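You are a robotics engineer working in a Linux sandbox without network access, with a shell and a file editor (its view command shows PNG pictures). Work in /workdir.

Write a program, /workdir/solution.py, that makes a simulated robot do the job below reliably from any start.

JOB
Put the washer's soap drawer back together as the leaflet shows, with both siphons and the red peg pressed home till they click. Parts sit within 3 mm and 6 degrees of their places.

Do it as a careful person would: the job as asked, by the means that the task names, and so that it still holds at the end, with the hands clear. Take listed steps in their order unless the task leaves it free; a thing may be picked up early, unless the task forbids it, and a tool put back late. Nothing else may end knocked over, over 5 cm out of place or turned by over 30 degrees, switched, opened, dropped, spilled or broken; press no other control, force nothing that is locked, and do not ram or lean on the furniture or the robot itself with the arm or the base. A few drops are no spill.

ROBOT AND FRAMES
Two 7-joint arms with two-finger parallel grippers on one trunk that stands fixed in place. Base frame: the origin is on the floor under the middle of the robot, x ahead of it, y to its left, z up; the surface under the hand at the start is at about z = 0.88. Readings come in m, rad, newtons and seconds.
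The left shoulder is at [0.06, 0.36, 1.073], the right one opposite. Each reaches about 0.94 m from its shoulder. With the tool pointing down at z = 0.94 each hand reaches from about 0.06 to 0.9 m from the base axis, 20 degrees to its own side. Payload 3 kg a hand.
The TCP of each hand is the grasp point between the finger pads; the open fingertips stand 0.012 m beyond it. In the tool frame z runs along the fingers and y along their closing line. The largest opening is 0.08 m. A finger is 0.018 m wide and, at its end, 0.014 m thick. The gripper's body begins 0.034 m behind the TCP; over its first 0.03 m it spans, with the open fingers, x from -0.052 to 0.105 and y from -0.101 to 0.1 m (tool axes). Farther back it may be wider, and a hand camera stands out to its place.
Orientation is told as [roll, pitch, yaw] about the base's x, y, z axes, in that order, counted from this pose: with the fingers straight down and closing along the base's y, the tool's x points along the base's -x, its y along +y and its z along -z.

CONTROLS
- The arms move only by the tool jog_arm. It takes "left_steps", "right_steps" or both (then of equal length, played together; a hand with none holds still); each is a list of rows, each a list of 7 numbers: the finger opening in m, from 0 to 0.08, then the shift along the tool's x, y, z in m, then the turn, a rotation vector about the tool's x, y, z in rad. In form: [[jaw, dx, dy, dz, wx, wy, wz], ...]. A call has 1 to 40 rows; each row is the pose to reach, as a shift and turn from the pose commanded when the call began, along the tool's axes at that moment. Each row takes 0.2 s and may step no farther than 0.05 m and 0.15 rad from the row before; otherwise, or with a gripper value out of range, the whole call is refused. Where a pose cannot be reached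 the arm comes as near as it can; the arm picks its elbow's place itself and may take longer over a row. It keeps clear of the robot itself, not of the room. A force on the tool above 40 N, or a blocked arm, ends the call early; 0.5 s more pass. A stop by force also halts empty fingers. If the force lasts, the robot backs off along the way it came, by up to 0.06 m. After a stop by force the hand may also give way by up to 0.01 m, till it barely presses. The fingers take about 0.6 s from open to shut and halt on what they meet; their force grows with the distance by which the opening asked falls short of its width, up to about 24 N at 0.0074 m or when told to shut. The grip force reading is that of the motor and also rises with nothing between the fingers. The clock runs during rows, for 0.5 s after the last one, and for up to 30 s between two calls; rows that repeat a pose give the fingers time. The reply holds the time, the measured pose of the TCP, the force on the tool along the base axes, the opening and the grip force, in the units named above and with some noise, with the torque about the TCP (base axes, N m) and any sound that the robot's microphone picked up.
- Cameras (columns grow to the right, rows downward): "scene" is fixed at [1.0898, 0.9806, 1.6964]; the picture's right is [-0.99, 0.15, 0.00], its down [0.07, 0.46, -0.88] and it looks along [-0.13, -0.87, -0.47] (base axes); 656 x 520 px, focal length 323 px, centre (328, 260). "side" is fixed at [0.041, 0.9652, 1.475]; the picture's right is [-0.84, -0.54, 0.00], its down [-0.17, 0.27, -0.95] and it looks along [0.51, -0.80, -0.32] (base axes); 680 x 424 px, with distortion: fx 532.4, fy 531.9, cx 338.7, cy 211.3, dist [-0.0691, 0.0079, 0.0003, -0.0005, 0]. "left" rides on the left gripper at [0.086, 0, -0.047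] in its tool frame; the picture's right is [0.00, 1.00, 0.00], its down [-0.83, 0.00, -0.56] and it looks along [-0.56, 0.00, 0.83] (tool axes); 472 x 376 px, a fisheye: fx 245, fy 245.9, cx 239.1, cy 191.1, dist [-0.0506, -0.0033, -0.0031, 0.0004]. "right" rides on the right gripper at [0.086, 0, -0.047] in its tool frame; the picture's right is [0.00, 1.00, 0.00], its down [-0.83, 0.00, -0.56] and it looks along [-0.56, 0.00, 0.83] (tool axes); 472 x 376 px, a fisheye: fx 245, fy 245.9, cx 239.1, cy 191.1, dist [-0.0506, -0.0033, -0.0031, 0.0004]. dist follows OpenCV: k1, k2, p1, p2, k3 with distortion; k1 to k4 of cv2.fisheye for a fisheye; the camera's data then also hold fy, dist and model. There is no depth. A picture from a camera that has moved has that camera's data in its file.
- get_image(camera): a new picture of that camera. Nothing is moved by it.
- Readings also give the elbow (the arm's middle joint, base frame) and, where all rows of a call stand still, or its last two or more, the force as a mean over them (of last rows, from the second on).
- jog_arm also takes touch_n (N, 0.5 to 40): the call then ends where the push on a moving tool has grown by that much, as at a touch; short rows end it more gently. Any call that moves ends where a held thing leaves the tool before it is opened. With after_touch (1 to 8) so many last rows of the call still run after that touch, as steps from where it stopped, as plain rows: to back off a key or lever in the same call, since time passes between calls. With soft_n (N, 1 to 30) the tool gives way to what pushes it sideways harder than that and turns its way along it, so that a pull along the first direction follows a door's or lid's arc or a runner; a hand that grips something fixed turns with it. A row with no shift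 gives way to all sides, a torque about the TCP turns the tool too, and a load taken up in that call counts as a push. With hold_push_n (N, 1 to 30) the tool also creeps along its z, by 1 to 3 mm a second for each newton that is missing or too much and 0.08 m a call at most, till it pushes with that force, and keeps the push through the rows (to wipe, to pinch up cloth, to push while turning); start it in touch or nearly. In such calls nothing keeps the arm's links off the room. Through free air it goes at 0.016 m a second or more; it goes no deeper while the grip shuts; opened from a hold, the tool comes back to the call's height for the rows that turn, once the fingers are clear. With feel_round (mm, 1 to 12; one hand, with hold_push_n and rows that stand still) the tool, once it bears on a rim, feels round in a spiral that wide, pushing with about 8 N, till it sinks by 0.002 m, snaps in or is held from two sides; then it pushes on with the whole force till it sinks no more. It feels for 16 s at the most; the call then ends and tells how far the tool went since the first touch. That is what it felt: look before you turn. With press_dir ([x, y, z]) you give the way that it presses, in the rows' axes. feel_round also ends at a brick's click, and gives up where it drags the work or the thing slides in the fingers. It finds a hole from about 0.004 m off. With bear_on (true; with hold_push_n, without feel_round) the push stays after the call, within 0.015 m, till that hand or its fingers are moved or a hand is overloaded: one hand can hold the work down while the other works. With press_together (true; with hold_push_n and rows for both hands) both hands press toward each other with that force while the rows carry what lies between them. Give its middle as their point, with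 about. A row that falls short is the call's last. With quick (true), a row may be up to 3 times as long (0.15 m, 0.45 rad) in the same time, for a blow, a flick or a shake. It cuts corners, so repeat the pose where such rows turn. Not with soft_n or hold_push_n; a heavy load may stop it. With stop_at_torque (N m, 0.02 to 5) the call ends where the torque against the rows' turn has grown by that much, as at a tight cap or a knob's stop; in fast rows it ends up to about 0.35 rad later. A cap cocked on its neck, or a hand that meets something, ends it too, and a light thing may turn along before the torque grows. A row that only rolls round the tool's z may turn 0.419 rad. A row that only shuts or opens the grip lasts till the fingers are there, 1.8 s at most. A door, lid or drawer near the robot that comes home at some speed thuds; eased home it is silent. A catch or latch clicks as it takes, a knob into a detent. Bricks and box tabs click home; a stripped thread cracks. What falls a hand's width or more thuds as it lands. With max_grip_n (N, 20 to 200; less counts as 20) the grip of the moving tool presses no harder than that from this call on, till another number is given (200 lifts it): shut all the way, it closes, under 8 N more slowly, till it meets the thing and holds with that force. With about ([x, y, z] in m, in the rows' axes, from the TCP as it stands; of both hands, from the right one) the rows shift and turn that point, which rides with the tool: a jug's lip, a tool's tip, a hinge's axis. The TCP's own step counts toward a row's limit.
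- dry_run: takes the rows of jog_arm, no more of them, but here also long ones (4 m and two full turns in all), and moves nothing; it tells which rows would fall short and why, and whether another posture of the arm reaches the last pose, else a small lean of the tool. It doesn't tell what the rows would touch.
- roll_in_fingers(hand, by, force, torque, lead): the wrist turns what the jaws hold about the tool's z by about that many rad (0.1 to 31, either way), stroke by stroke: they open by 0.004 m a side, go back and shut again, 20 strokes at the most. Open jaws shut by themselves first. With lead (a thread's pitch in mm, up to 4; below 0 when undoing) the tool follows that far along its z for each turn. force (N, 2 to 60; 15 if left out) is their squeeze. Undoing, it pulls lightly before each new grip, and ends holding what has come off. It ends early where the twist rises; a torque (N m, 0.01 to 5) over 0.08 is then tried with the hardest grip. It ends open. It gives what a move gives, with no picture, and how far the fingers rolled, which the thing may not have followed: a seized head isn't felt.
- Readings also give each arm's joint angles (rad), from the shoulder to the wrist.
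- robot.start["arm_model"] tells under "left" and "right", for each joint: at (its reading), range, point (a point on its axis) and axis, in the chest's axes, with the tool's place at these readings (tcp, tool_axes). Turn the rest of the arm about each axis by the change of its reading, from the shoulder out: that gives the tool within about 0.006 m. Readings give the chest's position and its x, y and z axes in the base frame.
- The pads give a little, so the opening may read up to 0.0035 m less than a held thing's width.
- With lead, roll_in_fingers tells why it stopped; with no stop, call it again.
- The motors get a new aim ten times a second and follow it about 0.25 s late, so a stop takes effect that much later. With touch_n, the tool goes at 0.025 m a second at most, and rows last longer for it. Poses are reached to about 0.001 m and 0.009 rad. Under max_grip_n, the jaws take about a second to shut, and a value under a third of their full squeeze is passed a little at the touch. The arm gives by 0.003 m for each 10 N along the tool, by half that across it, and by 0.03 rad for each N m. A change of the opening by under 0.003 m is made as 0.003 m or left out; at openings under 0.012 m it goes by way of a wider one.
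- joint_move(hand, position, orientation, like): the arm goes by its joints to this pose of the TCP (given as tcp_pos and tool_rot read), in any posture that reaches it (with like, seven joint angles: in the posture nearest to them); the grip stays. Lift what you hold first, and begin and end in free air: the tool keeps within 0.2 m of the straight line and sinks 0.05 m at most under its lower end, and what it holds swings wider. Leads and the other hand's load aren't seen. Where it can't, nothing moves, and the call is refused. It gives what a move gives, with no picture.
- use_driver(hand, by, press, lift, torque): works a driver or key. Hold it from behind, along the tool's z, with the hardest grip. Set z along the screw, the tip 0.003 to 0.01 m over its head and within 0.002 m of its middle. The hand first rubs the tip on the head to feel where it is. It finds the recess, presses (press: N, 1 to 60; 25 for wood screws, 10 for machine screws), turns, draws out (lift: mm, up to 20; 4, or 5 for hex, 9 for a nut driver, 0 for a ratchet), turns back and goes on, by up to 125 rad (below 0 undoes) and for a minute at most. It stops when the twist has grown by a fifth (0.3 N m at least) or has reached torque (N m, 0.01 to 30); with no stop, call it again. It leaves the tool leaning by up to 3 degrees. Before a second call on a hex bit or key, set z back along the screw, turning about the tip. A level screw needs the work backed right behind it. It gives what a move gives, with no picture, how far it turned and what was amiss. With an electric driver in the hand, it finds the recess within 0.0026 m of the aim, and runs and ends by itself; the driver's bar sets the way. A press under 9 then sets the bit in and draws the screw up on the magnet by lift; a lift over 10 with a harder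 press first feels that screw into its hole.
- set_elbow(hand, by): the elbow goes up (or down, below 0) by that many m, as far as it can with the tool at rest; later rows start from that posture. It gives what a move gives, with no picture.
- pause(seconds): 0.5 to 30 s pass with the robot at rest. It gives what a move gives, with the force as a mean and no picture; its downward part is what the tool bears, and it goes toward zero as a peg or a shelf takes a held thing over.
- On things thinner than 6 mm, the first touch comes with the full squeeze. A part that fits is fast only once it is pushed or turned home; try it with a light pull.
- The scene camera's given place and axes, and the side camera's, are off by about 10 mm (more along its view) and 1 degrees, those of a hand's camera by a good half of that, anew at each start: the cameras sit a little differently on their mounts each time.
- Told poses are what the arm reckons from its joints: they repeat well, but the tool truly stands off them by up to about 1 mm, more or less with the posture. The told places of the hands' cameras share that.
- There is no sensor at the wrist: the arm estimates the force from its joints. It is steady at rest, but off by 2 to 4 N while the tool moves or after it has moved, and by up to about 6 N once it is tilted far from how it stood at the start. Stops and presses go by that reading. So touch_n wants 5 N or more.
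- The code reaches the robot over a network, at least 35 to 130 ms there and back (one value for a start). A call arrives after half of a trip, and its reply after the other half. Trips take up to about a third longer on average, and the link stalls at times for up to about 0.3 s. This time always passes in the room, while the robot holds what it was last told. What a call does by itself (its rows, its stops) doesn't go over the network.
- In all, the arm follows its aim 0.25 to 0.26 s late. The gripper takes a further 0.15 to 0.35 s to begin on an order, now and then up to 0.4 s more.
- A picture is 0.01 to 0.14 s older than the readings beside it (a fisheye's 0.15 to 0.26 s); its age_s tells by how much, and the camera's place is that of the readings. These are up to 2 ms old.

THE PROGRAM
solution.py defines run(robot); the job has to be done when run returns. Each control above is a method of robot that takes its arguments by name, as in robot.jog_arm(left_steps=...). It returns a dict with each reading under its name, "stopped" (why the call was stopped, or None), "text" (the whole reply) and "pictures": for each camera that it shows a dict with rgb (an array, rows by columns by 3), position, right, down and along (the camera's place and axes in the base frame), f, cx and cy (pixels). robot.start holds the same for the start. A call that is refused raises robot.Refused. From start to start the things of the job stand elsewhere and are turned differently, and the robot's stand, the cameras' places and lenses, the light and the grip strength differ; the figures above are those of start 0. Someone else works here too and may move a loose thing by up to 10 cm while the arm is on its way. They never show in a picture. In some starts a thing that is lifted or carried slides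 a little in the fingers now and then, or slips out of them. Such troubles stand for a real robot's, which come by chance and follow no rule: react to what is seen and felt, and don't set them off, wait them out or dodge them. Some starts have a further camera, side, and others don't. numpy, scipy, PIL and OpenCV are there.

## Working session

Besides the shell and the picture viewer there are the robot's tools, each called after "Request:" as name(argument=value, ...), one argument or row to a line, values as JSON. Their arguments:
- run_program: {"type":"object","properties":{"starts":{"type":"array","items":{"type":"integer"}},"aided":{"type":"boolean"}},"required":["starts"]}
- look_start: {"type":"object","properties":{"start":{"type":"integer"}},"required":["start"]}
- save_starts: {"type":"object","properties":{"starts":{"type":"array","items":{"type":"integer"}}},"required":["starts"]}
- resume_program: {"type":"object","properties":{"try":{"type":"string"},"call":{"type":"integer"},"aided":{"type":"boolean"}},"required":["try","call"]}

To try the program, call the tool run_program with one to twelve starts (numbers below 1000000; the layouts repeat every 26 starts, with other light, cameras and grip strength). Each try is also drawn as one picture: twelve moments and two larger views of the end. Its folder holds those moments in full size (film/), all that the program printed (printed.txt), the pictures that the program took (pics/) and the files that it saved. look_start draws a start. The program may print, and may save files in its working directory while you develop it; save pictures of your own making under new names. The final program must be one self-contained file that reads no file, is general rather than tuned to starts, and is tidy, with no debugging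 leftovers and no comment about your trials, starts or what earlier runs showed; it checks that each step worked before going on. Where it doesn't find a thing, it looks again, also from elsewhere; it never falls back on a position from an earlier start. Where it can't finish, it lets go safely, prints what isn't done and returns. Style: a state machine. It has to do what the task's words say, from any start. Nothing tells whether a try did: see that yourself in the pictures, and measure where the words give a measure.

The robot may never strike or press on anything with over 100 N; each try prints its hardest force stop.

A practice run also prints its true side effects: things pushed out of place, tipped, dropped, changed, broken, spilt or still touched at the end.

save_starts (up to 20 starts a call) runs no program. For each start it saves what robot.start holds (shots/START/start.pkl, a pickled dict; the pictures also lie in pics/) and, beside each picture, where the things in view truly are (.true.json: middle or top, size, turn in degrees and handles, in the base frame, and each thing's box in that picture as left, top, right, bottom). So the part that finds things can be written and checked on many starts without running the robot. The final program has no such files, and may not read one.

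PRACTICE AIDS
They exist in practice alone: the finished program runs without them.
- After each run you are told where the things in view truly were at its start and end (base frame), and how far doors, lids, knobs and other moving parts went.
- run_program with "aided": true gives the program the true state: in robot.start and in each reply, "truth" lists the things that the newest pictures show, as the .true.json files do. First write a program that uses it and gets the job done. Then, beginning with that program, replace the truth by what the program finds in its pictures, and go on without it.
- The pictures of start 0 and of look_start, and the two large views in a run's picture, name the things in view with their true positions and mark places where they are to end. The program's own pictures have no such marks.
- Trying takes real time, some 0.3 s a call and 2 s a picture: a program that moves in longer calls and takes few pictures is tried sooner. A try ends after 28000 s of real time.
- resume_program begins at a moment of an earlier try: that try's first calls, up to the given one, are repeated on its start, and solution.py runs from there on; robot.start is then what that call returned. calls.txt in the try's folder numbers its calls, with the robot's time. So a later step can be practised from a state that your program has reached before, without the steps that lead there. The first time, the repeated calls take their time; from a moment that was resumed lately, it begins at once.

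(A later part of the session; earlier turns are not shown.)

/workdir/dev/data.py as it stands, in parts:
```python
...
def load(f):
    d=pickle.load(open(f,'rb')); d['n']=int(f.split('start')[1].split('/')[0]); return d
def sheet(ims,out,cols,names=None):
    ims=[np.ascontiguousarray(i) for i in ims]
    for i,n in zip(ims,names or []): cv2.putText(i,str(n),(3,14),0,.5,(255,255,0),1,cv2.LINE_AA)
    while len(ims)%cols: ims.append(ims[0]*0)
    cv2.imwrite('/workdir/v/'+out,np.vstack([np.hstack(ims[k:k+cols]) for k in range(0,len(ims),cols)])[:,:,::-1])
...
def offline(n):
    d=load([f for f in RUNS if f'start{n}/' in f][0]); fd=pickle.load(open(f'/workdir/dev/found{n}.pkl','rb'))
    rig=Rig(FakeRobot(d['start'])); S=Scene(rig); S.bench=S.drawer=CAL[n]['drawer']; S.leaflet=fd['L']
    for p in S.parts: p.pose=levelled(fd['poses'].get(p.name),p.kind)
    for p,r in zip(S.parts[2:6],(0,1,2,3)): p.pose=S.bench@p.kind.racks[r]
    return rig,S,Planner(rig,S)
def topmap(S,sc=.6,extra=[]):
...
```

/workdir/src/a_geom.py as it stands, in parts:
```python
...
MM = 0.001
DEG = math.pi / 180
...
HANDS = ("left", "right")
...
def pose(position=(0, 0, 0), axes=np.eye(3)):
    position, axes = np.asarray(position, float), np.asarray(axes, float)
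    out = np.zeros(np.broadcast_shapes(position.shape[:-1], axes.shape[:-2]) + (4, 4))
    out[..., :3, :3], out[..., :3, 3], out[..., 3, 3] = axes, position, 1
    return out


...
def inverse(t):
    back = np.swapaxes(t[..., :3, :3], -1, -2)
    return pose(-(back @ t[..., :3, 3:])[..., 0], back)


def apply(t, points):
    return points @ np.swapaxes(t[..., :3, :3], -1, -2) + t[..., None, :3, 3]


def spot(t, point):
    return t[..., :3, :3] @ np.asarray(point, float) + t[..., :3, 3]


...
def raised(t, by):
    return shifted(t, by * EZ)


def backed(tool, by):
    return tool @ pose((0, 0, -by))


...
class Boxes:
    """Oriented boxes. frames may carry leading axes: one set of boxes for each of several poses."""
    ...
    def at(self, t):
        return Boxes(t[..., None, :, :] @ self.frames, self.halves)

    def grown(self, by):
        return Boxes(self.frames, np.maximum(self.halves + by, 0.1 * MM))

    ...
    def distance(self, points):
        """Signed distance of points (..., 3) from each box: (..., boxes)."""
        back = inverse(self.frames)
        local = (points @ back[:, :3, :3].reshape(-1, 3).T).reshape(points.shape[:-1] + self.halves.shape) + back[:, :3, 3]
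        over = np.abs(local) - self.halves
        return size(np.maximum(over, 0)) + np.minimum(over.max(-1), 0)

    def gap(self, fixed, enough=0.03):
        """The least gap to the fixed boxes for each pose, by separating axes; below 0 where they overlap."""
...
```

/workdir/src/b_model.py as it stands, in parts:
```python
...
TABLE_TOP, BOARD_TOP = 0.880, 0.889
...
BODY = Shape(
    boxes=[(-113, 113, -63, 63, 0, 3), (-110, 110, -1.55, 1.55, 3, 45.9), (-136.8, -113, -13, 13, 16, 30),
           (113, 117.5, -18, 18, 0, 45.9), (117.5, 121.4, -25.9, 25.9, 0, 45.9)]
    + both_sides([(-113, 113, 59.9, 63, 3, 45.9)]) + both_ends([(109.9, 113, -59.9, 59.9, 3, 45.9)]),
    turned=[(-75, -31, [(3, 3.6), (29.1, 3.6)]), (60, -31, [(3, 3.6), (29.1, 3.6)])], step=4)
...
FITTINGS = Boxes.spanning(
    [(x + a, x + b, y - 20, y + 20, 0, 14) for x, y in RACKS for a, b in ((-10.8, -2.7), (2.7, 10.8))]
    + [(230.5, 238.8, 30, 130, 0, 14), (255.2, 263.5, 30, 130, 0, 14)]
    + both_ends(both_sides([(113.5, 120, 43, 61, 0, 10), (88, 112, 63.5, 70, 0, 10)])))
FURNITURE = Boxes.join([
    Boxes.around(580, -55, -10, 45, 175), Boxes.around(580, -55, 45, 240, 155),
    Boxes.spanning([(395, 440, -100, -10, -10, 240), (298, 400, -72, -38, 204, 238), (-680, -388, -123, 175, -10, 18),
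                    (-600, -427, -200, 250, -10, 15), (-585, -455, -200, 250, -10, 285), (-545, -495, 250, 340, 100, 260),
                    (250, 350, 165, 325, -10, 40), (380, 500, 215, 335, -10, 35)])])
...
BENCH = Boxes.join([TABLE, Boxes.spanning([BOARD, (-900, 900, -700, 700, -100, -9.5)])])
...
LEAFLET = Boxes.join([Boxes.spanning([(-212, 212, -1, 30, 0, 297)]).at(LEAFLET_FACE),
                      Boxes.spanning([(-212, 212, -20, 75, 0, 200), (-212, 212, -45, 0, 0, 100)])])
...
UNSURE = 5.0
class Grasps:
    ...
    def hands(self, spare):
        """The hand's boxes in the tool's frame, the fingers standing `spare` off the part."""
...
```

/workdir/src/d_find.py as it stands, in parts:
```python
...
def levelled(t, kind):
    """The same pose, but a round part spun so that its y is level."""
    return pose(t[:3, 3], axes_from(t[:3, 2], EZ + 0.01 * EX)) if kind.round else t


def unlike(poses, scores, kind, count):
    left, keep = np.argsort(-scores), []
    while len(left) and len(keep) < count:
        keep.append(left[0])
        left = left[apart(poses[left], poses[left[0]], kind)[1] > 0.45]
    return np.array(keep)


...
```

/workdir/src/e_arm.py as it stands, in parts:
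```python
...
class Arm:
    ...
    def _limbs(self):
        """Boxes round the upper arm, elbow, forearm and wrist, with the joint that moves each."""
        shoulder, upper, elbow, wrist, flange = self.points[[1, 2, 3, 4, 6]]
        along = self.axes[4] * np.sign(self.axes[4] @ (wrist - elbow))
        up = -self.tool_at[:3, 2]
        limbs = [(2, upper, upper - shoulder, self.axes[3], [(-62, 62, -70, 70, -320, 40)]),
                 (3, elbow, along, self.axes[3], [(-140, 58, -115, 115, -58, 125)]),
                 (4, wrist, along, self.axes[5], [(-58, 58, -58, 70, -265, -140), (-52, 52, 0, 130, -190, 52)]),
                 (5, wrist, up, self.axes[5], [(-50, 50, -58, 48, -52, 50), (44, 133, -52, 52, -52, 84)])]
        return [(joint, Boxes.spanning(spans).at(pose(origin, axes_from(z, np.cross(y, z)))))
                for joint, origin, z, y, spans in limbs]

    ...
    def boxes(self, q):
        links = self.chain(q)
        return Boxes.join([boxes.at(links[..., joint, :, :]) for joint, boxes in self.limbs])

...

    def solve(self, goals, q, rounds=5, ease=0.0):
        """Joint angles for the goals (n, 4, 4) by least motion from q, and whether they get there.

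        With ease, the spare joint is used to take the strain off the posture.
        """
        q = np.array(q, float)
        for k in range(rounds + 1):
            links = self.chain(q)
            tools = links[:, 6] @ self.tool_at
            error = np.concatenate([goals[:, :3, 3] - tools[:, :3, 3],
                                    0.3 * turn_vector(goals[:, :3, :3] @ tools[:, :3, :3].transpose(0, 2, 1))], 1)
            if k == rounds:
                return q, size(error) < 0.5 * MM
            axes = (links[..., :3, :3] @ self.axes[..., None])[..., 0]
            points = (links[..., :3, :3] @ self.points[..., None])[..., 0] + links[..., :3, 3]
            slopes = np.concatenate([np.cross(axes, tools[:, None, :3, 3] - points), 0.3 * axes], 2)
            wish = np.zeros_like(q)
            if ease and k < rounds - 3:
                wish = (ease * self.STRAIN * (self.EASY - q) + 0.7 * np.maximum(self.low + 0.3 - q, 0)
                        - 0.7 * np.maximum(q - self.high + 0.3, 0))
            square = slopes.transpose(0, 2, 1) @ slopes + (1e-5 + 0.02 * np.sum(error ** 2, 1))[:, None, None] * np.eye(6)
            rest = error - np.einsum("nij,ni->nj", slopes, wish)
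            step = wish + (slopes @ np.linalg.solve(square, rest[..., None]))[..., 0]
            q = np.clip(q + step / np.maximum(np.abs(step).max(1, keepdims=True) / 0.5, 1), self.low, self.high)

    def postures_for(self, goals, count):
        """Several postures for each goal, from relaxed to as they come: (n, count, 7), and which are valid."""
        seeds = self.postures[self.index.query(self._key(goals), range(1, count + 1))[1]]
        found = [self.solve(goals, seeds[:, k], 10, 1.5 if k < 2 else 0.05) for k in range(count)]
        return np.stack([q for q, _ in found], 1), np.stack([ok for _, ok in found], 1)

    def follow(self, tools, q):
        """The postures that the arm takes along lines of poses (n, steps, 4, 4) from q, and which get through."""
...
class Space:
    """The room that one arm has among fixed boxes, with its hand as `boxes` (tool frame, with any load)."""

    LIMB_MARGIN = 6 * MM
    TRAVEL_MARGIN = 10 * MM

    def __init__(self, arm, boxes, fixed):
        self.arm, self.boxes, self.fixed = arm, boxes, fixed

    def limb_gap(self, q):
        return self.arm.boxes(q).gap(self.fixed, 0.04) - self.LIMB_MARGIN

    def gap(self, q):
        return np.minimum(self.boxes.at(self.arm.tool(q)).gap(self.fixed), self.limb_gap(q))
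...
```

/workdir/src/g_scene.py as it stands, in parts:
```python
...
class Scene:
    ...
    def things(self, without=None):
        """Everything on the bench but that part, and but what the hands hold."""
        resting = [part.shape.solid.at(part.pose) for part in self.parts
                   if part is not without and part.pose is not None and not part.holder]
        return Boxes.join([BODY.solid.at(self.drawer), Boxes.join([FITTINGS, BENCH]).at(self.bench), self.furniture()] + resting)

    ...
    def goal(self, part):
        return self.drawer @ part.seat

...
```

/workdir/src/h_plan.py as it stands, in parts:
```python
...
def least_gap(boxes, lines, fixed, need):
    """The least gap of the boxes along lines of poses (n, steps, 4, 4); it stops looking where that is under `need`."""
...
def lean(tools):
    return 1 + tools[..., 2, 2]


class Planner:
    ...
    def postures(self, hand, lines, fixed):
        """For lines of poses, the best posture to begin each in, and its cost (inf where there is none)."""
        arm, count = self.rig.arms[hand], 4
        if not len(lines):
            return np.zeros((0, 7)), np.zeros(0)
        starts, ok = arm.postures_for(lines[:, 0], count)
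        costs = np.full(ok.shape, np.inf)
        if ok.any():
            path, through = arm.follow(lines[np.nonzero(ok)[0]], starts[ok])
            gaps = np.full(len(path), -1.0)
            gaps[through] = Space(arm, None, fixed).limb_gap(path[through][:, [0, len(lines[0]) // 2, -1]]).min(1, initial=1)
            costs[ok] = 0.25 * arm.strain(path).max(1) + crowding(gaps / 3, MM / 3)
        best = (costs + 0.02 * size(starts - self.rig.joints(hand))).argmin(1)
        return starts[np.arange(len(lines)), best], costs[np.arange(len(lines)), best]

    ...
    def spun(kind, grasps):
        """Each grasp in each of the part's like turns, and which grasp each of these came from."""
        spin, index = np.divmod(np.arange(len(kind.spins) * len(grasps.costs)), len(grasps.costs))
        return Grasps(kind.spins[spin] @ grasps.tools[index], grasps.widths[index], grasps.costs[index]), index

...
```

```bash
cd /workdir && cat dev/data.py dev/t_plan.py dev/t_cal.py dev/t_parts.py dev/collect.py; cat dev/par.sh par.sh 2>/dev/null; ls dev runs
```

```text
import pickle,time,json,glob,sys,os
for f in sorted(glob.glob('/workdir/src/*.py')): exec(compile(open(f).read(),f,'exec'))
np.set_printoptions(precision=2,suppress=True,linewidth=170)
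RUNS=sorted(glob.glob('/workdir/runs/0[01][09]_start*/data.pkl'))
def load(f):
    d=pickle.load(open(f,'rb')); d['n']=int(f.split('start')[1].split('/')[0]); return d
def sheet(ims,out,cols,names=None):
    ims=[np.ascontiguousarray(i) for i in ims]
    for i,n in zip(ims,names or []): cv2.putText(i,str(n),(3,14),0,.5,(255,255,0),1,cv2.LINE_AA)
    while len(ims)%cols: ims.append(ims[0]*0)
    cv2.imwrite('/workdir/v/'+out,np.vstack([np.hstack(ims[k:k+cols]) for k in range(0,len(ims),cols)])[:,:,::-1])
def wire(im,proj,B,col,sc=1,off=(0,0)):
    for c in B.corners().reshape(-1,8,3):
        for i,j in[(0,1),(2,3),(4,5),(6,7),(0,2),(1,3),(4,6),(5,7),(0,4),(1,5),(2,6),(3,7)]:
            u=proj(c[i]+np.linspace(0,1,8)[:,None]*(c[j]-c[i]))-off; cv2.polylines(im,[np.round(((u+.5)*sc-.5)*8).astype(np.int32)],False,col,1,cv2.LINE_AA,3)
def mkview(e):
    v=View(e['pic'],e['hand']); h=e['hand']; o=OTHER[h]
    v.hides=Boxes.join([Boxes.join([fingers(e['jaw'][h]),PALM]).at(e['tools'][h]),hand_boxes(e['jaw'][o]).at(e['tools'][o])]); v.tag=e['tag']; return v
CAL=pickle.load(open('/workdir/dev/cal.pkl','rb')) if os.path.exists('/workdir/dev/cal.pkl') else {}
def views(d):
    V=[mkview(e) for e in d['log']]
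    for v,fr in zip(V,CAL[d['n']]['frames']): v.frame=fr
    return V
def drawfit(v,F,k=0,sc=2,crop=None):
    im=cv2.resize(v.rgb,None,fx=sc,fy=sc,interpolation=cv2.INTER_CUBIC); e=F.edges[k]; u=v.pixels(apply(F.pose,e.points)); ok=(np.abs(e.misses(F.pose))<.9)&(e.weight>.3)
    for p,o in zip(u,ok): cv2.circle(im,tuple(np.round(((p+.5)*sc-.5)*8).astype(int)),6,(0,255,0) if o else (255,0,0),-1,cv2.LINE_AA,3)
    if crop and len(u):
        c=(u.mean(0)*sc).astype(int); im=np.pad(im,((crop,crop),(crop,crop),(0,0)))[c[1]+crop//2:c[1]+crop//2+crop,c[0]+crop//2:c[0]+crop//2+crop]
    return im
def setup(n):
    d=load([f for f in RUNS if f'start{n}/' in f][0]); V=views(d); TB=CAL[n]['drawer']; L=pickle.load(open(f'/workdir/dev/found{n}.pkl','rb'))['L']
    for h in HANDS:
        w=np.median([white_of(v,TB) for v in V if v.hand==h and v.tag in('cal','survey')],0)
        for v in V:
            if v.hand==h: v.set_backdrop(w,TB,Boxes.join([FURNITURE.at(TB),LEAFLET.at(L)]))
    return d,[v for v in V if v.tag!='leaflet'],TB
def crop(v,im,P,r=50,out=240):
    u=v.pixels(P); M=np.float32([[out/2/r,0,out/2-u[0]*out/2/r],[0,out/2/r,out/2-u[1]*out/2/r]]); return cv2.warpAffine(im,M,(out,out),flags=cv2.INTER_CUBIC)
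def tintim(v,c): return np.repeat((v.tint(c)*255).astype(np.uint8)[...,None],3,2)
class FakeRobot:
    class Refused(Exception): pass
    def __init__(s,start): s.start=start
def offline(n):
    d=load([f for f in RUNS if f'start{n}/' in f][0]); fd=pickle.load(open(f'/workdir/dev/found{n}.pkl','rb'))
    rig=Rig(FakeRobot(d['start'])); S=Scene(rig); S.bench=S.drawer=CAL[n]['drawer']; S.leaflet=fd['L']
    for p in S.parts: p.pose=levelled(fd['poses'].get(p.name),p.kind)
    for p,r in zip(S.parts[2:6],(0,1,2,3)): p.pose=S.bench@p.kind.racks[r]
    return rig,S,Planner(rig,S)
def topmap(S,sc=.6,extra=[]):
    im=np.full((int(520*sc),int(900*sc),3),255,np.uint8); B=inverse(S.bench)
    pr=lambda P:(apply(B,P)[:,:2]*1e3*(1,-1)+(450,290))*sc
    def dr(Bx,col):
        for c in Bx.corners().reshape(-1,8,3): cv2.polylines(im,[cv2.convexHull(np.round(pr(c)*8).astype(np.int32))],True,col,1,cv2.LINE_AA,3)
    dr(Boxes.join([BODY.solid,FITTINGS,Boxes.spanning([BOARD])]).at(S.bench),(170,170,170)); dr(S.furniture(),(200,160,120))
    C=dict(purple=(140,0,200),yellow=(210,180,0),grey=(80,80,80),green=(0,150,0),blue=(0,0,255),teal=(0,150,150),pink=(255,100,180),red=(255,0,0),black=(0,0,0))
    for p in S.parts:
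        if p.pose is not None: dr(p.shape.solid.at(p.pose),C[p.kind.colour])
    for Bx,c in extra: dr(Bx,c)
    return im
exec(open('data.py').read())
for n in map(int,sys.argv[1:]):
    rig,S,PL=offline(n); o=[]; T0=time.time()
    for p in S.parts:
        t0=time.time(); plans=PL.pick_plans(p); s=p.kind.colour[:3]+' '
        if not plans: s+=f'NOPICK'
        else:
            b=plans[0]; s+=f'{b.hand[0]}{b.cost:.1f}/{math.acos(1-lean(b.tool))/DEG:.0f}'; p.holder,p.grasp=b.hand,b.grasp
            for k in range(3*(b.grasp.costs<UNSURE)):
                pl=PL.place_plans(p)
                if pl: s+=f'>{math.acos(min(1,1-lean(pl[0].tool)))/DEG:.0f}'; break
                m=next(PL.pass_plans(p),None)
                if m is None: s+=' NOPASS'; break
                s+=f'~{m[0].tool[2,3]:.2f}'; p.holder,p.grasp=m[1].hand,m[1].grasp
            p.holder=None
        p.pose=S.goal(p); o.append(s+(f' t{time.time()-t0:.0f}' if time.time()-t0>8 else ''))
    print(n,' | '.join(o),f't{time.time()-T0:.0f}',flush=True)
exec(open('data.py').read())
FL=pose(axes=turn(EZ*math.pi)); out={}
for f in RUNS:
    t0=time.time(); d=load(f); V=[mkview(e) for e in d['log']]
    b=find_drawer(V[:2]); C=Calibration(b[0].pose); sup=[f.support for f in b]
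    for v,F in zip(V,b): C.add(v,F)
    S=[]
    for v in V:
        if v.tag!='cal': continue
        v.frame=v.told@C.mounts[v.hand]; F=fit_drawer(v,C.drawer,[5*MM,11*MM,18*MM]); G=fit_drawer(v,F.pose@FL,[]); S.append((F.support,G.support)); F.support>.6 and C.add(v,F)
    R=[]
    for v in V:
        v.frame=v.told@C.mounts[v.hand]
        if v.tag=='leaflet': continue
        F=Fit([v],BODY,C.drawer,[.0007]*3+[.002]*3,about=v.frame,reaches=(2.5,1.5,1.5)); R.append(np.r_[np.abs(difference(C.drawer,F.pose)[:3]*1e3),F.support]); v.frame=C.drawer@inverse(F.pose)@v.frame
    S=np.array(S); R=np.array(R); e=difference(d['TB'],C.drawer)
    print(d['n'],f'sup {min(sup):.2f} close {np.min(S[:,0]):.2f} {np.min(S[:,0]-S[:,1]):.3f}',e[:3]*1e3,f'{e[5]/DEG:.2f}',C.values[6:9]*1e3,C.values[12:15]*1e3,'reg',R[:,:3].max(0),R[:,3].min().round(2),f't{time.time()-t0:.0f}')
    out[d['n']]=dict(drawer=C.drawer,frames=[v.frame for v in V],mounts=C.mounts)
pickle.dump(out,open('cal.pkl','wb'))
exec(open('data.py').read())
NAMES={'first divider':'divider','second divider':'divider'}
P=leaflet_steps()
for n in map(int,sys.argv[1:]):
    d,V,TB=setup(n); t0=time.time(); L=pickle.load(open(f'found{n}.pkl','rb'))['L']; o=[]
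    fixed=Boxes.join([Boxes.join([BODY.solid,FITTINGS,FURNITURE,BENCH]).at(TB),LEAFLET.at(L)]); found={}
    for p in sorted(P,key=lambda p:(p.kind.colour=='grey',p.kind.colour=='black')):
        others=Boxes.join([fixed]+[q.shape.solid.at(T) for q,T in found.items()]); best=(None,0); k=0; rest=[]
        for pt in coloured_spots(V,p.kind,TB,others,3):
            r=search_part(V,p.kind,pt,others,[TB@r for r in p.kind.racks]); k+=1; rest.append(r[1])
            if r[1]>best[1]: best=r
            if best[1]>1.3: break
        if best[0] is None: o.append(p.name[-6:]+' NONE'); continue
        F=best[0]; found[p]=F.pose; c=spot(F.pose,(p.shape.points.min(0)+p.shape.points.max(0))/2)
        t=min((t for t in d['truth'] if t['name']==NAMES.get(p.name,p.name)),key=lambda t:size(c-t['centre']))
        e=size(c-t['centre'])*1e3; tilt=math.acos(F.pose[2,2])/DEG
        o.append(f"{p.kind.colour[:3]} {'/'.join('%.2f'%x for x in rest)} {e:.1f}"+(f" TILT {tilt:.0f}/{t['tilt']}" if abs(tilt-t['tilt'])>4 else ''))
    print(d['n'],*o,f't{time.time()-t0:.0f}',flush=True); pickle.dump(dict(L=L,poses={p.name:T for p,T in found.items()}),open(f"found{d['n']}.pkl",'wb'))

import pickle, time
def run(robot):
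    rig=Rig(robot); log=[]; rng=np.random.default_rng(3); truth={}
    def note(r):
        for t in r.get('truth',[]) if isinstance(r.get('truth'),list) else r.get('truth',{}).get('things',[]):
            truth.setdefault((t['name'],tuple(t.get('centre',())) if t['name']=='divider' else 0),t)
    note(robot.start)
    def shot(h,tag):
        rig.rest(); r=robot.get_image(camera=h); note(r)
        log.append(dict(tag=tag,hand=h,pic=r['pictures'][h],tools={k:rig.told(k) for k in HANDS},q={k:rig.joints(k) for k in HANDS},jaw={k:rig.opening(k) for k in HANDS}))
    side={'left':1,'right':-1}
    for h in HANDS:
        t=rig.tool(h); t[2,3]=1.28; rig.slide(h,t,.04)
    def go(h,tools,merit,room):
        o=OTHER[h]; fixed=Boxes.join([room,rig.arms[o].boxes(rig.joints(o)),hand_boxes(.08).at(rig.tool(o))])
        S=Space(rig.arms[h],hand_boxes(.08),fixed); ok=S.boxes.at(tools).gap(fixed)>.012
        i=np.nonzero(ok)[0]; i=i[np.argsort(-merit[i])][:80]; q,ok=S.arm.postures_for(tools[i],3); ok&=S.gap(q)>.011
        cost=np.where(ok,-merit[i,None]+.2*S.arm.strain(q)+.03*size(q-rig.joints(h)),np.inf)
        for k in np.argsort(cost,None)[:5]:
            a,b=np.unravel_index(k,cost.shape)
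            if np.isinf(cost[a,b]): break
            w=S.way(rig.joints(h),q[a,b])
            if w is not None:
                rig.swing(h,w,tools[i[a]]); return True
        print('no way',h); return False
    room=Boxes.spanning([(250,1500,-1500,1500,0,1200)])
    park=lambda h,room: go(h,pose([[.40,side[h]*.44,1.3]],TOOL_DOWN),np.zeros(1),room)
    for h in HANDS: park(h,room)
    for h in HANDS:
        go(h,pose([[.55,side[h]*.2,1.26]],TOOL_DOWN),np.zeros(1),room); shot(h,'survey')
    for h in HANDS: park(h,room)
    b=truth[('release peg',0)]; Rz=turn(EZ*b['yaw']*DEG); TB=pose(np.array(b['centre'][:2]+[.889])-Rz@[-.09,.115,0],Rz)
    room=Boxes.join([FURNITURE,Boxes.spanning([(-450,400,-200,200,-50,70),(-260,260,180,380,-10,285),(-900,900,-400,400,-100,0)])]).at(TB)
    def stances(aim,lo,hi,n=1500):
        axes=turn(rng.normal(size=(n,3))*(.3,.3,0))@turn(rng.uniform(-3.14,3.14,(n,1))*EZ)@TOOL_DOWN
        ray=unit(np.stack([rng.uniform(-.15,.15,n),rng.uniform(-.35,-.1,n),np.ones(n)],1))*rng.uniform(lo,hi,(n,1))
        return pose(aim-(axes@apply(CAMERA,ray)[...,None])[...,0],axes)
    for h in HANDS:
        past=[]
        for k in range(5):
            T=stances(spot(TB,[0,0,.04]),.2,.26); down=unit(spot(T,CAMERA[:3,3])-TB[:3,3])[:,2]
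            m=-4*np.maximum(.8-down,0)+np.min([size(turn_vector(T[:,:3,:3]@p[:3,:3].T)) for p in past]+[np.full(len(T),1.1)],0)
            if go(h,T,m,room): past.append(rig.tool(h)); shot(h,'cal')
        x=.23*np.sign((inverse(TB)@pose([.6,side[h],1]))[0,3])
        past=[]
        for k in range(3):
            aim=spot(TB,[x,.03,.02]); T=stances(aim,.22,.28); d=unit(spot(T,CAMERA[:3,3])-aim)
            m=-4*np.maximum(.75-d[:,2],0)+np.min([size(d-p) for p in past]+[np.full(len(T),.8)],0)
            if go(h,T,m,room): past.append(unit(spot(rig.tool(h),CAMERA[:3,3])-aim)); shot(h,'end')
        aim=spot(TB,[0,.25,.14]); T=stances(aim,.25,.33); T=pose(T[:,:3,3]-aim,T[:,:3,:3]); T=shifted(pose(axes=turn(TB[:3,0]*.7))@T,aim)
        if h=='left' and go(h,T,-unit(spot(T,CAMERA[:3,3])-aim)@TB[:3,1]*3,room): shot(h,'leaflet')
        park(h,room)
    pickle.dump(dict(log=log,truth=list(truth.values()),TB=TB,start={k:v for k,v in robot.start.items() if k!='pictures'}),open('data.pkl','wb')); print('clock',rig.reply['clock'])
export OMP_NUM_THREADS=1 OPENBLAS_NUM_THREADS=1; (python $1 1 10 15 16 19 21 22 > o1.txt 2>&1 & python $1 25 3 4 5 8 9 > o2.txt 2>&1; wait); cat o1.txt o2.txt | cut -c1-300
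dev:
cal.pkl
cal0.pkl
cal1.pkl
collect.py
data.py
fit0.py
fitbody.py
fitbody2.py
fitparts.py
found1.pkl
found10.pkl
found15.pkl
found16.pkl
found19.pkl
found21.pkl
found22.pkl
found25.pkl
found3.pkl
found4.pkl
found5.pkl
found8.pkl
found9.pkl
fp2.py
fp3.py
fp4.py
fp5.py
he0.pkl
kin0.py
leaf.py
lib0.py
o1.txt
o2.txt
par.sh
rv.py
s1.py
s2.py
t_arm.py
t_body.py
t_cal.py
t_parts.py
t_plan.py
z.py

runs:
002_start1
004_start0
005_start0
006_start0
007_start0
008_start0
009_start1
009_start21
010_start10
010_start15
010_start16
010_start19
010_start21
010_start22
010_start25
010_start3
010_start4
010_start5
010_start8
010_start9
```

View /workdir/start0/pics/000_scene.png

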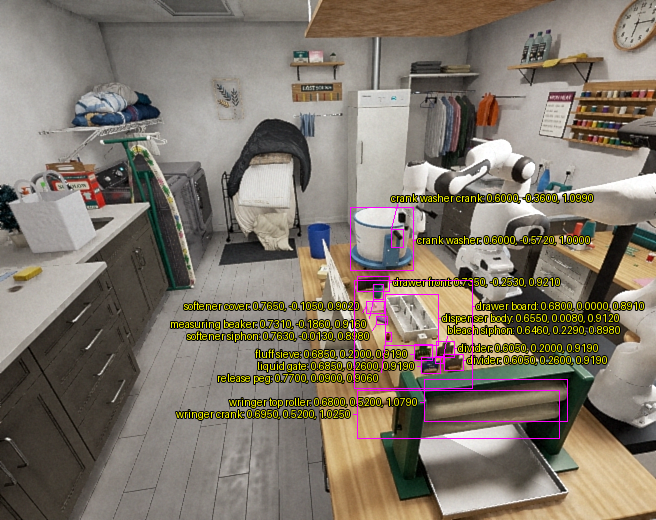

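```bash
cd /workdir/dev && cat > z.py <<'E'
exec(open('data.py').read())
ims=[];ns=[1,3,4,8,9,10,15,16,21]
for n in ns:
    rig,S,PL=offline(n); im=topmap(S,.55)
    B=inverse(S.bench); 
    for h,c in (('left',(255,0,0)),('right',(0,0,255))):
        sh=spot(B,[.06,.36 if h=='left' else -.36,1])[:2]*1e3*(1,-1)+(450,290)
        for r in (700,800): cv2.circle(im,tuple(np.round(sh*.55).astype(int)),int(r*.55),c,1)
    ims.append(im)
    for p in S.parts[:2]: print(n,p.name[:4],(B@p.pose)[:3,3]*1e3,(B@p.pose)[:3,2], 'low %.1f'%((apply(p.pose,p.shape.points)[:,2].min()-BOARD_TOP)*1e3))
sheet(ims,'a.png',3,ns)
E
python z.py
```

```text
1 soft [-359.06   46.79   -1.12] [ 0.7  -0.71  0.05] low -10.4
1 blea [-163.08   23.02    8.44] [-0.56 -0.83  0.02] low -0.9
3 soft [-362.2    84.32   -0.89] [ 0.76 -0.65  0.03] low -10.4
3 blea [114.44 114.44   8.69] [0.39 0.92 0.03] low -1.0
4 soft [-274.16   54.2     9.22] [-0.99  0.14  0.02] low 0.1
4 blea [-371.09   88.86    1.82] [ 0.51 -0.86 -0.03] low -8.5
8 soft [-19.38  84.62   7.66] [-0.97  0.23  0.04] low -1.8
8 blea [-51.42 185.87  -0.99] [0.98 0.21 0.03] low -10.2
9 soft [-147.49    8.55    9.52] [-0.98 -0.22 -0.  ] low 0.4
9 blea [-44.04 108.23   8.49] [0.8  0.6  0.04] low -0.4
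10 soft [-301.57  -41.82    8.33] [0.75 0.66 0.06] low -1.0
10 blea [ -9.61 173.68   9.28] [ 0.61 -0.79 -0.01] low -0.9
15 soft [-332.56  -81.53   -0.12] [0.95 0.11 0.3 ] low -8.8
15 blea [37.68 78.22  8.86] [-0.3   0.95  0.01] low 0.0
16 soft [-312.78   -1.72    7.56] [ 0.99 -0.13  0.07] low -2.5
16 blea [49.9  95.62  8.52] [0.04 1.   0.03] low -1.2
21 soft [-46.54 106.66   9.02] [0.94 0.35 0.  ] low -0.4
21 blea [-199.79  115.1    -0.17] [-0.01 -0.    1.  ] low -0.3
```

View /workdir/v/a.png

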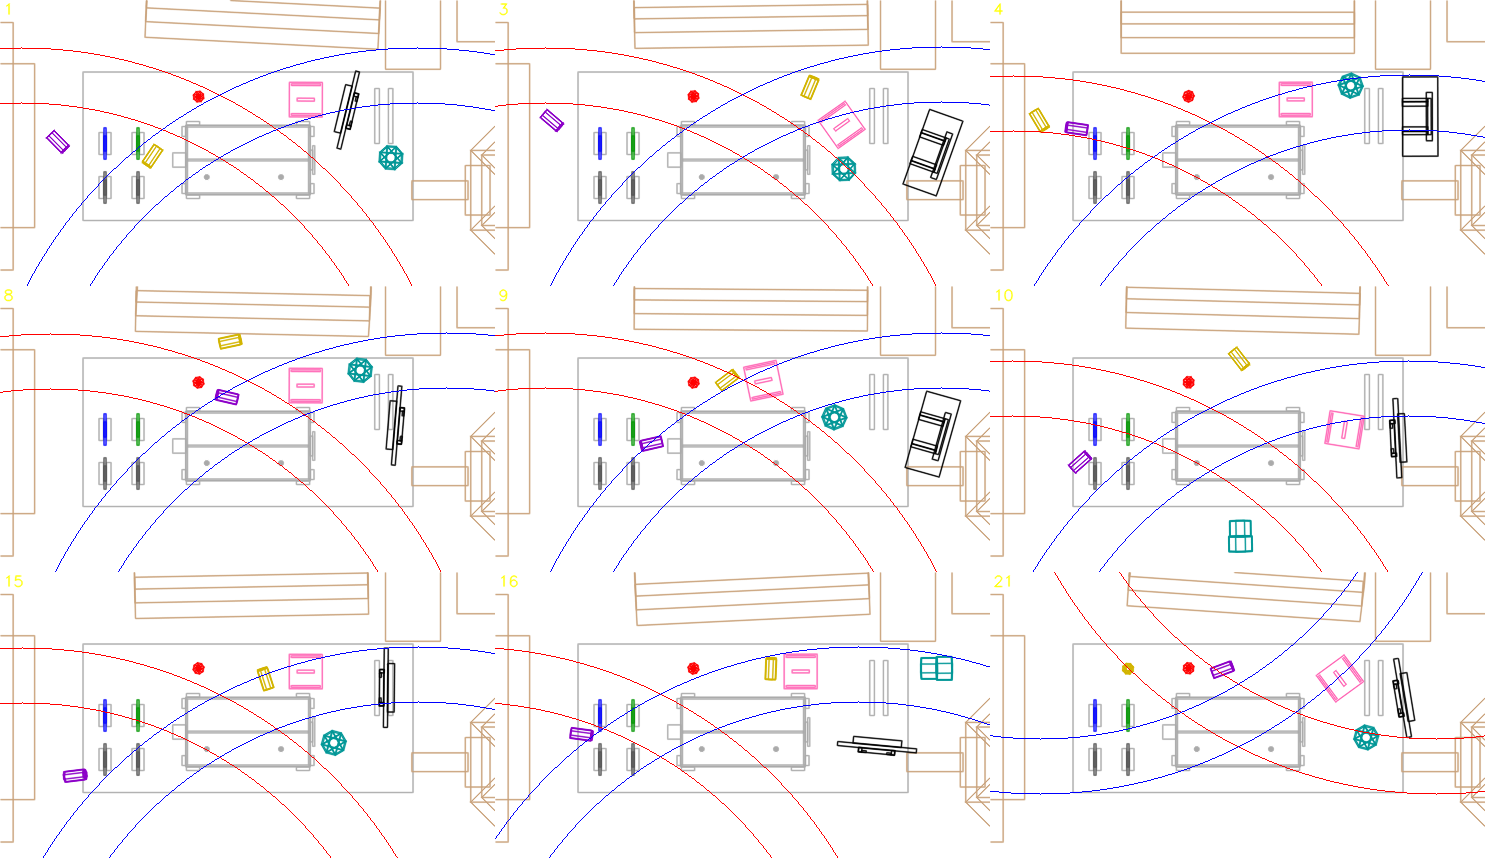

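```bash
cd /workdir/dev && cat > diag.py <<'E'
exec(open('data.py').read())
def named(S,part):
    out=[(p.kind.colour,p.shape.solid.at(p.pose)) for p in S.parts if p is not part and p.pose is not None]
    out+=[('body',BODY.solid.at(S.drawer)),('fit',FITTINGS.at(S.bench)),('bench',BENCH.at(S.bench)),('leaflet',LEAFLET.at(S.leaflet))]
    F=FURNITURE.at(S.bench); out+=[(f'furn{k}',Boxes(F.frames[k:k+1],F.halves[k:k+1])) for k in range(len(F.halves))]
    return out
def why(S,part,boxes,need):
    return [(n,[int(k) for k in range(len(boxes.halves)) if Boxes(boxes.frames[...,k:k+1,:,:],boxes.halves[k:k+1]).gap(B).min()<need],round(float(boxes.gap(B).min())*1e3,1)) for n,B in named(S,part) if boxes.gap(B).min()<need]
def diag_pick(n,idx):
    rig,S,PL=offline(n)
    for p in S.parts[:idx]: p.pose=S.goal(p)
    part=S.parts[idx]; G,index=PL.spun(part.kind,part.kind.grasps); T=part.pose@G.tools; keep=lean(T)<1.02; G=G[keep]; T=T[keep]
    lines=np.stack([backed(T,b) for b in (APPROACH,30*MM,12*MM,0)]+[raised(T,u) for u in (20*MM,40*MM,LIFT)],1)
    g=least_gap(G.hands(2.5*MM),lines,S.things(part),-1); firm=G.costs<UNSURE
    print(n,part.name,'grasps',len(g),'free firm',((g>.7*MM)&firm).sum(),'free loose',((g>.7*MM)&~firm).sum())
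    o=np.argsort(-g+~firm)[:3]
    for k in o:
        print('  gap %.1f lean %.0f w%.0f'%(g[k]*1e3,math.acos(1-lean(T[k]))/DEG,G.widths[k]*1e3),why(S,part,G[k].hands(2.5*MM).at(lines[k]),.7*MM))
    ok=np.nonzero(g>.7*MM)[0]
    for h in HANDS:
        if not len(ok): break
        arm=rig.arms[h]; q,v=arm.postures_for(lines[ok,0],4); i=np.nonzero(v)[0]
        if not v.any(): print('  ',h,'no IK'); continue
        path,th=arm.follow(lines[ok][i][:,[0,1,3,5,6]],q[v])
        if not th.any(): print('  ',h,'no follow'); continue
        lg=Space(arm,None,S.things(part)).limb_gap(path[th]).min(1); b=lg.argmax()
        print('  ',h,'ik',v.any(1).sum(),'follow',th.sum(),'limbgap %.1f'%(lg.max()*1e3),why(S,part,arm.boxes(path[th][b]),7*MM))
if __name__=='__main__':
    for a in sys.argv[1:]: diag_pick(*map(int,a.split(':')))
E
python diag.py 1:0 1:1 3:0 4:1 16:0 21:0 8:1 10:9 3:9 9:9 4:9 15:1
```

```text
1 softener siphon grasps 5236 free firm 11 free loose 18
  gap 5.7 lean 3 w19 []
  gap 5.2 lean 3 w19 []
  gap 3.8 lean 12 w19 []
   left ik 24 follow 90 limbgap -11.1 [('furn12', [3], -5.1)]
   right no IK
1 bleach siphon grasps 5560 free firm 0 free loose 0
  gap -6.9 lean 34 w19 [('green', [4, 6], -5.0), ('body', [3, 5], -0.5), ('fit', [0, 2, 4], -6.9), ('bench', [0], -5.4)]
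  gap -7.9 lean 16 w19 [('green', [4, 6], -7.9), ('body', [3, 5, 6], -6.0), ('fit', [0, 2], -5.6)]
  gap -7.9 lean 16 w19 [('green', [5, 6], -7.9), ('red', [12], -2.3), ('body', [2, 4, 6], -6.0), ('fit', [1, 3], -5.6)]
3 softener siphon grasps 5236 free firm 10 free loose 27
  gap 5.6 lean 2 w19 []
  gap 5.2 lean 2 w19 []
  gap 3.9 lean 13 w19 []
   left ik 35 follow 126 limbgap 19.9 []
   right no IK
4 bleach siphon grasps 5218 free firm 2 free loose 25
  gap 2.4 lean 17 w19 []
  gap 2.4 lean 17 w19 []
  gap 0.1 lean 15 w39 [('furn10', [1, 3], 0.1)]
   left ik 26 follow 98 limbgap 28.1 []
   right no IK
16 softener siphon grasps 5214 free firm 13 free loose 8
  gap 4.9 lean 4 w19 []
  gap 4.9 lean 4 w19 []
  gap 4.9 lean 4 w19 []
   left ik 21 follow 84 limbgap -33.4 [('furn12', [3], -27.4)]
   right no IK
21 softener siphon grasps 5556 free firm 18 free loose 74
  gap 5.8 lean 1 w39 []
  gap 5.8 lean 1 w39 []
  gap 5.5 lean 1 w19 []
   left ik 85 follow 337 limbgap -17.1 [('leaflet', [2, 3], -11.1)]
   right ik 90 follow 354 limbgap -11.8 [('leaflet', [2, 3], -5.8)]
8 bleach siphon grasps 5254 free firm 0 free loose 0
  gap -7.0 lean 15 w39 [('body', [12], -1.2), ('leaflet', [1, 6, 7, 9], -7.0)]
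  gap -8.5 lean 15 w39 [('body', [12], -1.2), ('bench', [0], -0.5), ('leaflet', [1, 6, 7, 9], -8.5)]
  gap -10.4 lean 44 w39 [('red', [6, 7], -10.4), ('bench', [0, 1, 9], -0.9)]
10 drawer front grasps 565 free firm 20 free loose 0
  gap 12.0 lean 15 w7 []
  gap 12.0 lean 30 w7 []
  gap 12.0 lean 30 w7 []
   left no IK
   right ik 13 follow 52 limbgap 0.7 [('furn9', [4], 6.7)]
3 drawer front grasps 466 free firm 0 free loose 0
  gap -2.4 lean 18 w66 [('furn9', [11], -2.4)]
  gap -8.0 lean 30 w64 [('furn3', [6], -8.0), ('furn7', [6, 7, 8], -5.3)]
  gap -8.0 lean 30 w64 [('furn3', [6], -8.0), ('furn7', [6, 7, 8], -5.3)]
9 drawer front grasps 484 free firm 0 free loose 0
  gap -1.6 lean 15 w64 [('furn7', [7, 8], -1.6)]
  gap -1.6 lean 15 w64 [('furn7', [7, 8], -1.6)]
  gap -2.1 lean 15 w64 [('furn3', [6], -1.4), ('furn7', [6, 7, 8], -2.1)]
4 drawer front grasps 496 free firm 22 free loose 0
  gap 12.0 lean 15 w10 []
  gap 12.0 lean 15 w10 []
  gap 12.0 lean 2 w10 []
   left no IK
   right ik 18 follow 67 limbgap -20.4 [('furn8', [2, 4], -6.1), ('furn9', [3], -14.4)]
15 bleach siphon grasps 5564 free firm 20 free loose 31
  gap 6.1 lean 1 w19 []
  gap 6.1 lean 1 w19 []
  gap 5.9 lean 1 w19 []
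   left no IK
   right ik 24 follow 80 limbgap 34.0 []
```

```bash
cd /workdir && python - <<'E'
import re
p='src/e_arm.py'; s=open(p).read()
s=s.replace("[(-58, 58, -58, 70, -265, -140), (-52, 52, 0, 130, -190, 52)]","[(-58, 58, -58, 70, -265, -140), (-40, 40, 35, 118, -200, 0), (-53, 53, 10, 131, -55, 53)]")
s=s.replace("""    LIMB_MARGIN = 6 * MM
""","""    LIMB_MARGIN = 6 * MM
    LIMB_ROUNDING = 35 * MM
""")
s=s.replace("return self.arm.boxes(q).gap(self.fixed, 0.04) - self.LIMB_MARGIN","return self.arm.boxes(q).grown(-self.LIMB_ROUNDING).gap(self.fixed, 0.07) - self.LIMB_ROUNDING - self.LIMB_MARGIN")
s=s.replace("""        found = [self.solve(goals, seeds[:, k], 10, 1.5 if k < 2 else 0.05) for k in range(count)]
        return np.stack([q for q, _ in found], 1), np.stack([ok for _, ok in found], 1)""",
"""        ease = np.tile(np.where(np.arange(count) < 2, 1.5, 0.05), len(goals))[:, None]
        q, ok = self.solve(np.repeat(goals, count, 0), seeds.reshape(-1, 7), 10, ease)
        return q.reshape(-1, count, 7), ok.reshape(-1, count)""")
s=s.replace("def solve(self, goals, q, rounds=5, ease=0.0):","def solve(self, goals, q, rounds=5, ease=None):").replace("if ease and k < rounds - 3:","if ease is not None and k < rounds - 3:")
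open(p,'w').write(s)
p='src/h_plan.py'; s=open(p).read()
s=s.replace("""        arm, count = self.rig.arms[hand], 4
        if not len(lines):
            return np.zeros((0, 7)), np.zeros(0)
""","""        if not len(lines):
            return np.zeros((0, 7)), np.zeros(0)
        arm, count = self.rig.arms[hand], int(np.clip(1500 // len(lines), 4, 30))
""")
open(p,'w').write(s)
p='src/d_find.py'; s=open(p).read()
s=s.replace('''def unlike(poses''','''def settled(t, kind, bench):
    """A resting part's pose, raised out of the bench where the fit has sunk it in."""
    points = apply(inverse(bench) @ t, kind.shape.points)
    sunk = -BENCH.distance(points).min()
    return raised(levelled(t, kind), np.clip(sunk - 0.2 * MM, 0, 3 * MM))


def unlike(poses''')
open(p,'w').write(s)
p='dev/data.py'; s=open(p).read()
s=s.replace("p.pose=levelled(fd['poses'].get(p.name),p.kind)","p.pose=settled(fd['poses'].get(p.name),p.kind,S.bench)")
open(p,'w').write(s)
E
cd dev; bash par.sh t_plan.py
```

```text
1 pur l9.8/12 NOPASS t9 | yel l14.4/15 | gre l0.1/0>0 | gre l0.1/0>0 | gre l0.1/0>0 | blu l0.1/0>0 | tea r3.4/15>15 | pin r0.9/1>0 | red l3.4/1~1.06>0 t12 | bla r0.8/0>0 t41
10 pur l13.8/3 | yel r7.3/16~0.97~1.01>0 t12 | gre l0.1/0>0 | gre l0.2/15>15 | gre l0.1/0>0 | blu l0.1/0>0 | tea l3.8/33~0.96>0 | pin r2.0/1>0 | red l5.1/19~1.00>0 t10 | bla r2.6/15>15 t43
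15 pur l7.8/14~0.97>30 t10 | yel r8.7/1 NOPASS t9 | gre l0.1/0>0 | gre l0.2/15>15 | gre l0.1/0>0 | blu l0.2/0>0 | tea r2.1/0>0 | pin r0.8/15>15 | red l5.0/17~1.00>0 t11 | bla r1.5/0>0 t41
16 pur l9.4/4 NOPASS t9 | yel r11.0/2~1.03>30 t11 | gre r0.1/0>0 | gre r0.1/0>0 | gre r0.2/0>0 | blu r0.3/15>15 | tea r6.7/4~1.02~0.98>0 t11 | pin r0.8/15>15 | red r5.0/18~1.04>0 t11 | bla r1.7/15>15 t50
19 pur l14.2/7 | yel r4.0/1~1.00>15 t11 | gre r0.1/0>0 | gre r0.1/0>0 | gre r0.1/0>0 | blu r0.1/0>0 | tea r2.1/0>0 | pin r2.1/0>0 | red r3.4/2~1.00>0 t10 | bla r1.0/3>0 t39
21 pur NOPICK | yel r8.1/15 NOPASS t12 | gre r8.1/15 NOPASS | gre r8.1/0 NOPASS | gre r0.1/0>0 | blu r0.1/0>0 | tea l2.5/0>0 | pin l8.6/1 NOPASS | red l6.6/12~1.15>0 t13 | bla l0.7/2>0 t42
22 pur l10.3/1~0.99>30 t10 | yel l3.1/45>45 | gre l0.1/0>0 | gre l0.1/0>0 | gre l0.1/0>0 | blu l0.1/0>0 | tea r3.1/15>15 | pin r0.3/0>0 | red l3.4/2~1.07>0 t11 | bla r5.7/53~1.03>15 t37
25 pur l13.5/1 | yel l3.2/1>60 | gre l0.1/0>0 | gre l0.2/15>15 | gre l0.1/0>0 | blu l0.1/0>0 | tea r3.1/15>15 | pin r2.3/1>0 | red l4.0/4~1.02>15 t11 | bla l7.2/60~1.00>15 t37
3 pur l5.8/13~0.97>30 t9 | yel r8.7/2 NOPASS t9 | gre l0.1/0>0 | gre l0.1/0>0 | gre l0.1/0>0 | blu l0.1/0>0 | tea r2.1/1>0 | pin r0.1/0>0 | red l3.5/3~1.07>0 t10 | bla NOPICK t41
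4 pur l5.5/1~0.95>15 t9 | yel l10.6/17~0.99~1.04>0 t12 | gre l0.1/0>0 | gre l0.2/15>15 | gre l0.1/0>0 | blu l0.2/0>0 | tea r2.3/0>0 | pin r1.6/0>0 | red l5.5/17~1.03>0 t11 | bla r7.6/15~1.02~0.98>0 t48
5 pur l5.1/0~0.99>15 t9 | yel l0.6/16>15 | gre r0.1/0>0 | gre r0.2/0>0 | gre l0.1/0>0 | blu l0.2/15>15 | tea r2.2/0>0 | pin r2.1/30>30 | red r5.0/18~1.04>0 t11 | bla r1.9/15>15 t34
8 pur l10.6/3~0.99>30 t10 | yel NOPICK | gre l0.1/0>0 | gre l0.1/0>0 | gre l0.1/0>0 | blu l0.1/0>0 | tea r2.2/0>0 | pin r0.8/14>15 | red l3.5/3~1.07>0 t11 | bla r2.2/15>15 t35
9 pur r5.0/1~0.97>15 t9 | yel l8.7/3 NOPASS t9 | gre l0.1/0>0 | gre l0.1/0>0 | gre l0.1/0>0 | blu l0.1/0>0 | tea r2.1/0>0 | pin r1.9/0>0 | red l3.4/1~1.03>0 t11 | bla NOPICK t41
```

```bash
cd /workdir && tail -5 runs/010_start3/calls.txt; ls runs/010_start3 runs/010_start3/pics | head -20; python - <<'E'
import pickle
d=pickle.load(open('runs/010_start3/data.pkl','rb')); print([k for k in d['start']]); print(d['start']['text'][:300]); print(d['truth'][:3])
E
df -h /workdir | tail -1; ls -la --time-style=full-iso runs/010_start*/data.pkl | cut -c30-
```

```text
70 97.2 s joint_move
71 98.3 s pause
72 98.4 s get_image
73 101.2 s joint_move
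74 103.8 s joint_move
runs/010_start3:
calls.txt
data.pkl
film
film.png
pics
printed.txt
solution.py

runs/010_start3/pics:
000_left.json
000_left.png
000_right.json
000_right.png
000_scene.json
000_scene.png
000_side.json
000_side.png
008_left.json
008_left.png
['stopped', 'text', 'clock', 'left_tcp_pos', 'left_tool_rot', 'left_contact_force', 'left_ft_torque', 'left_gripper_width', 'left_finger_force', 'left_joint angles', 'left_elbow', 'right_tcp_pos', 'right_tool_rot', 'right_contact_force', 'right_ft_torque', 'right_gripper_width', 'right_finger_force', 'right_joint angles', 'right_elbow', 'chest position', 'chest axes', 'truth', 'arm_model']
clock: 0.0
left_tcp_pos: [0.6312, 0.2101, 1.2376]
left_tool_rot: [0.0, 0.0, -0.002]
left_contact_force: [0.0, 0.0, 0.0]
left_ft_torque: [0.0, 0.0, 0.0]
left_gripper_width: 0.0799
left_finger_force: 0.0
left_joint angles: [0.154, 0.106, 0.112, 1.508, -0.012, 1.529, 0.264]
left_elbow: [0.172, 0.3329, 
[{'name': 'divider', 'centre': [0.605, 0.26, 0.919], 'size': [0.004, 0.057, 0.06], 'yaw': -90.0, 'tilt': 0, 'foot_top_z': [0.889, 0.949]}, {'name': 'divider', 'centre': [0.605, 0.2, 0.919], 'size': [0.004, 0.057, 0.06], 'yaw': -90.0, 'tilt': 0, 'foot_top_z': [0.889, 0.949]}, {'name': 'liquid gate', 'centre': [0.685, 0.26, 0.919], 'size': [0.004, 0.057, 0.06], 'yaw': -90.0, 'tilt': 0, 'foot_top_z': [0.889, 0.949]}]
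/dev/vda        252G  2.0G   80G   3% /
2042 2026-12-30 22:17:06.708656040 +0000 runs/010_start10/data.pkl
2262 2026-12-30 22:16:43.571241062 +0000 runs/010_start15/data.pkl
2211 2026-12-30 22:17:08.754973969 +0000 runs/010_start16/data.pkl
2419 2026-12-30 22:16:46.750523050 +0000 runs/010_start19/data.pkl
5524 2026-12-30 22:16:27.642925077 +0000 runs/010_start21/data.pkl
2268 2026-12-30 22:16:46.082687374 +0000 runs/010_start22/data.pkl
2256 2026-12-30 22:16:41.836386987 +0000 runs/010_start25/data.pkl
2439 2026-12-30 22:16:18.897865578 +0000 runs/010_start3/data.pkl
2124 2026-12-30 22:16:22.875043582 +0000 runs/010_start4/data.pkl
2030 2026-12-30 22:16:21.991154185 +0000 runs/010_start5/data.pkl
2422 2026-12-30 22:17:05.787382007 +0000 runs/010_start8/data.pkl
2266 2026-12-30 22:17:05.497391925 +0000 runs/010_start9/data.pkl
```

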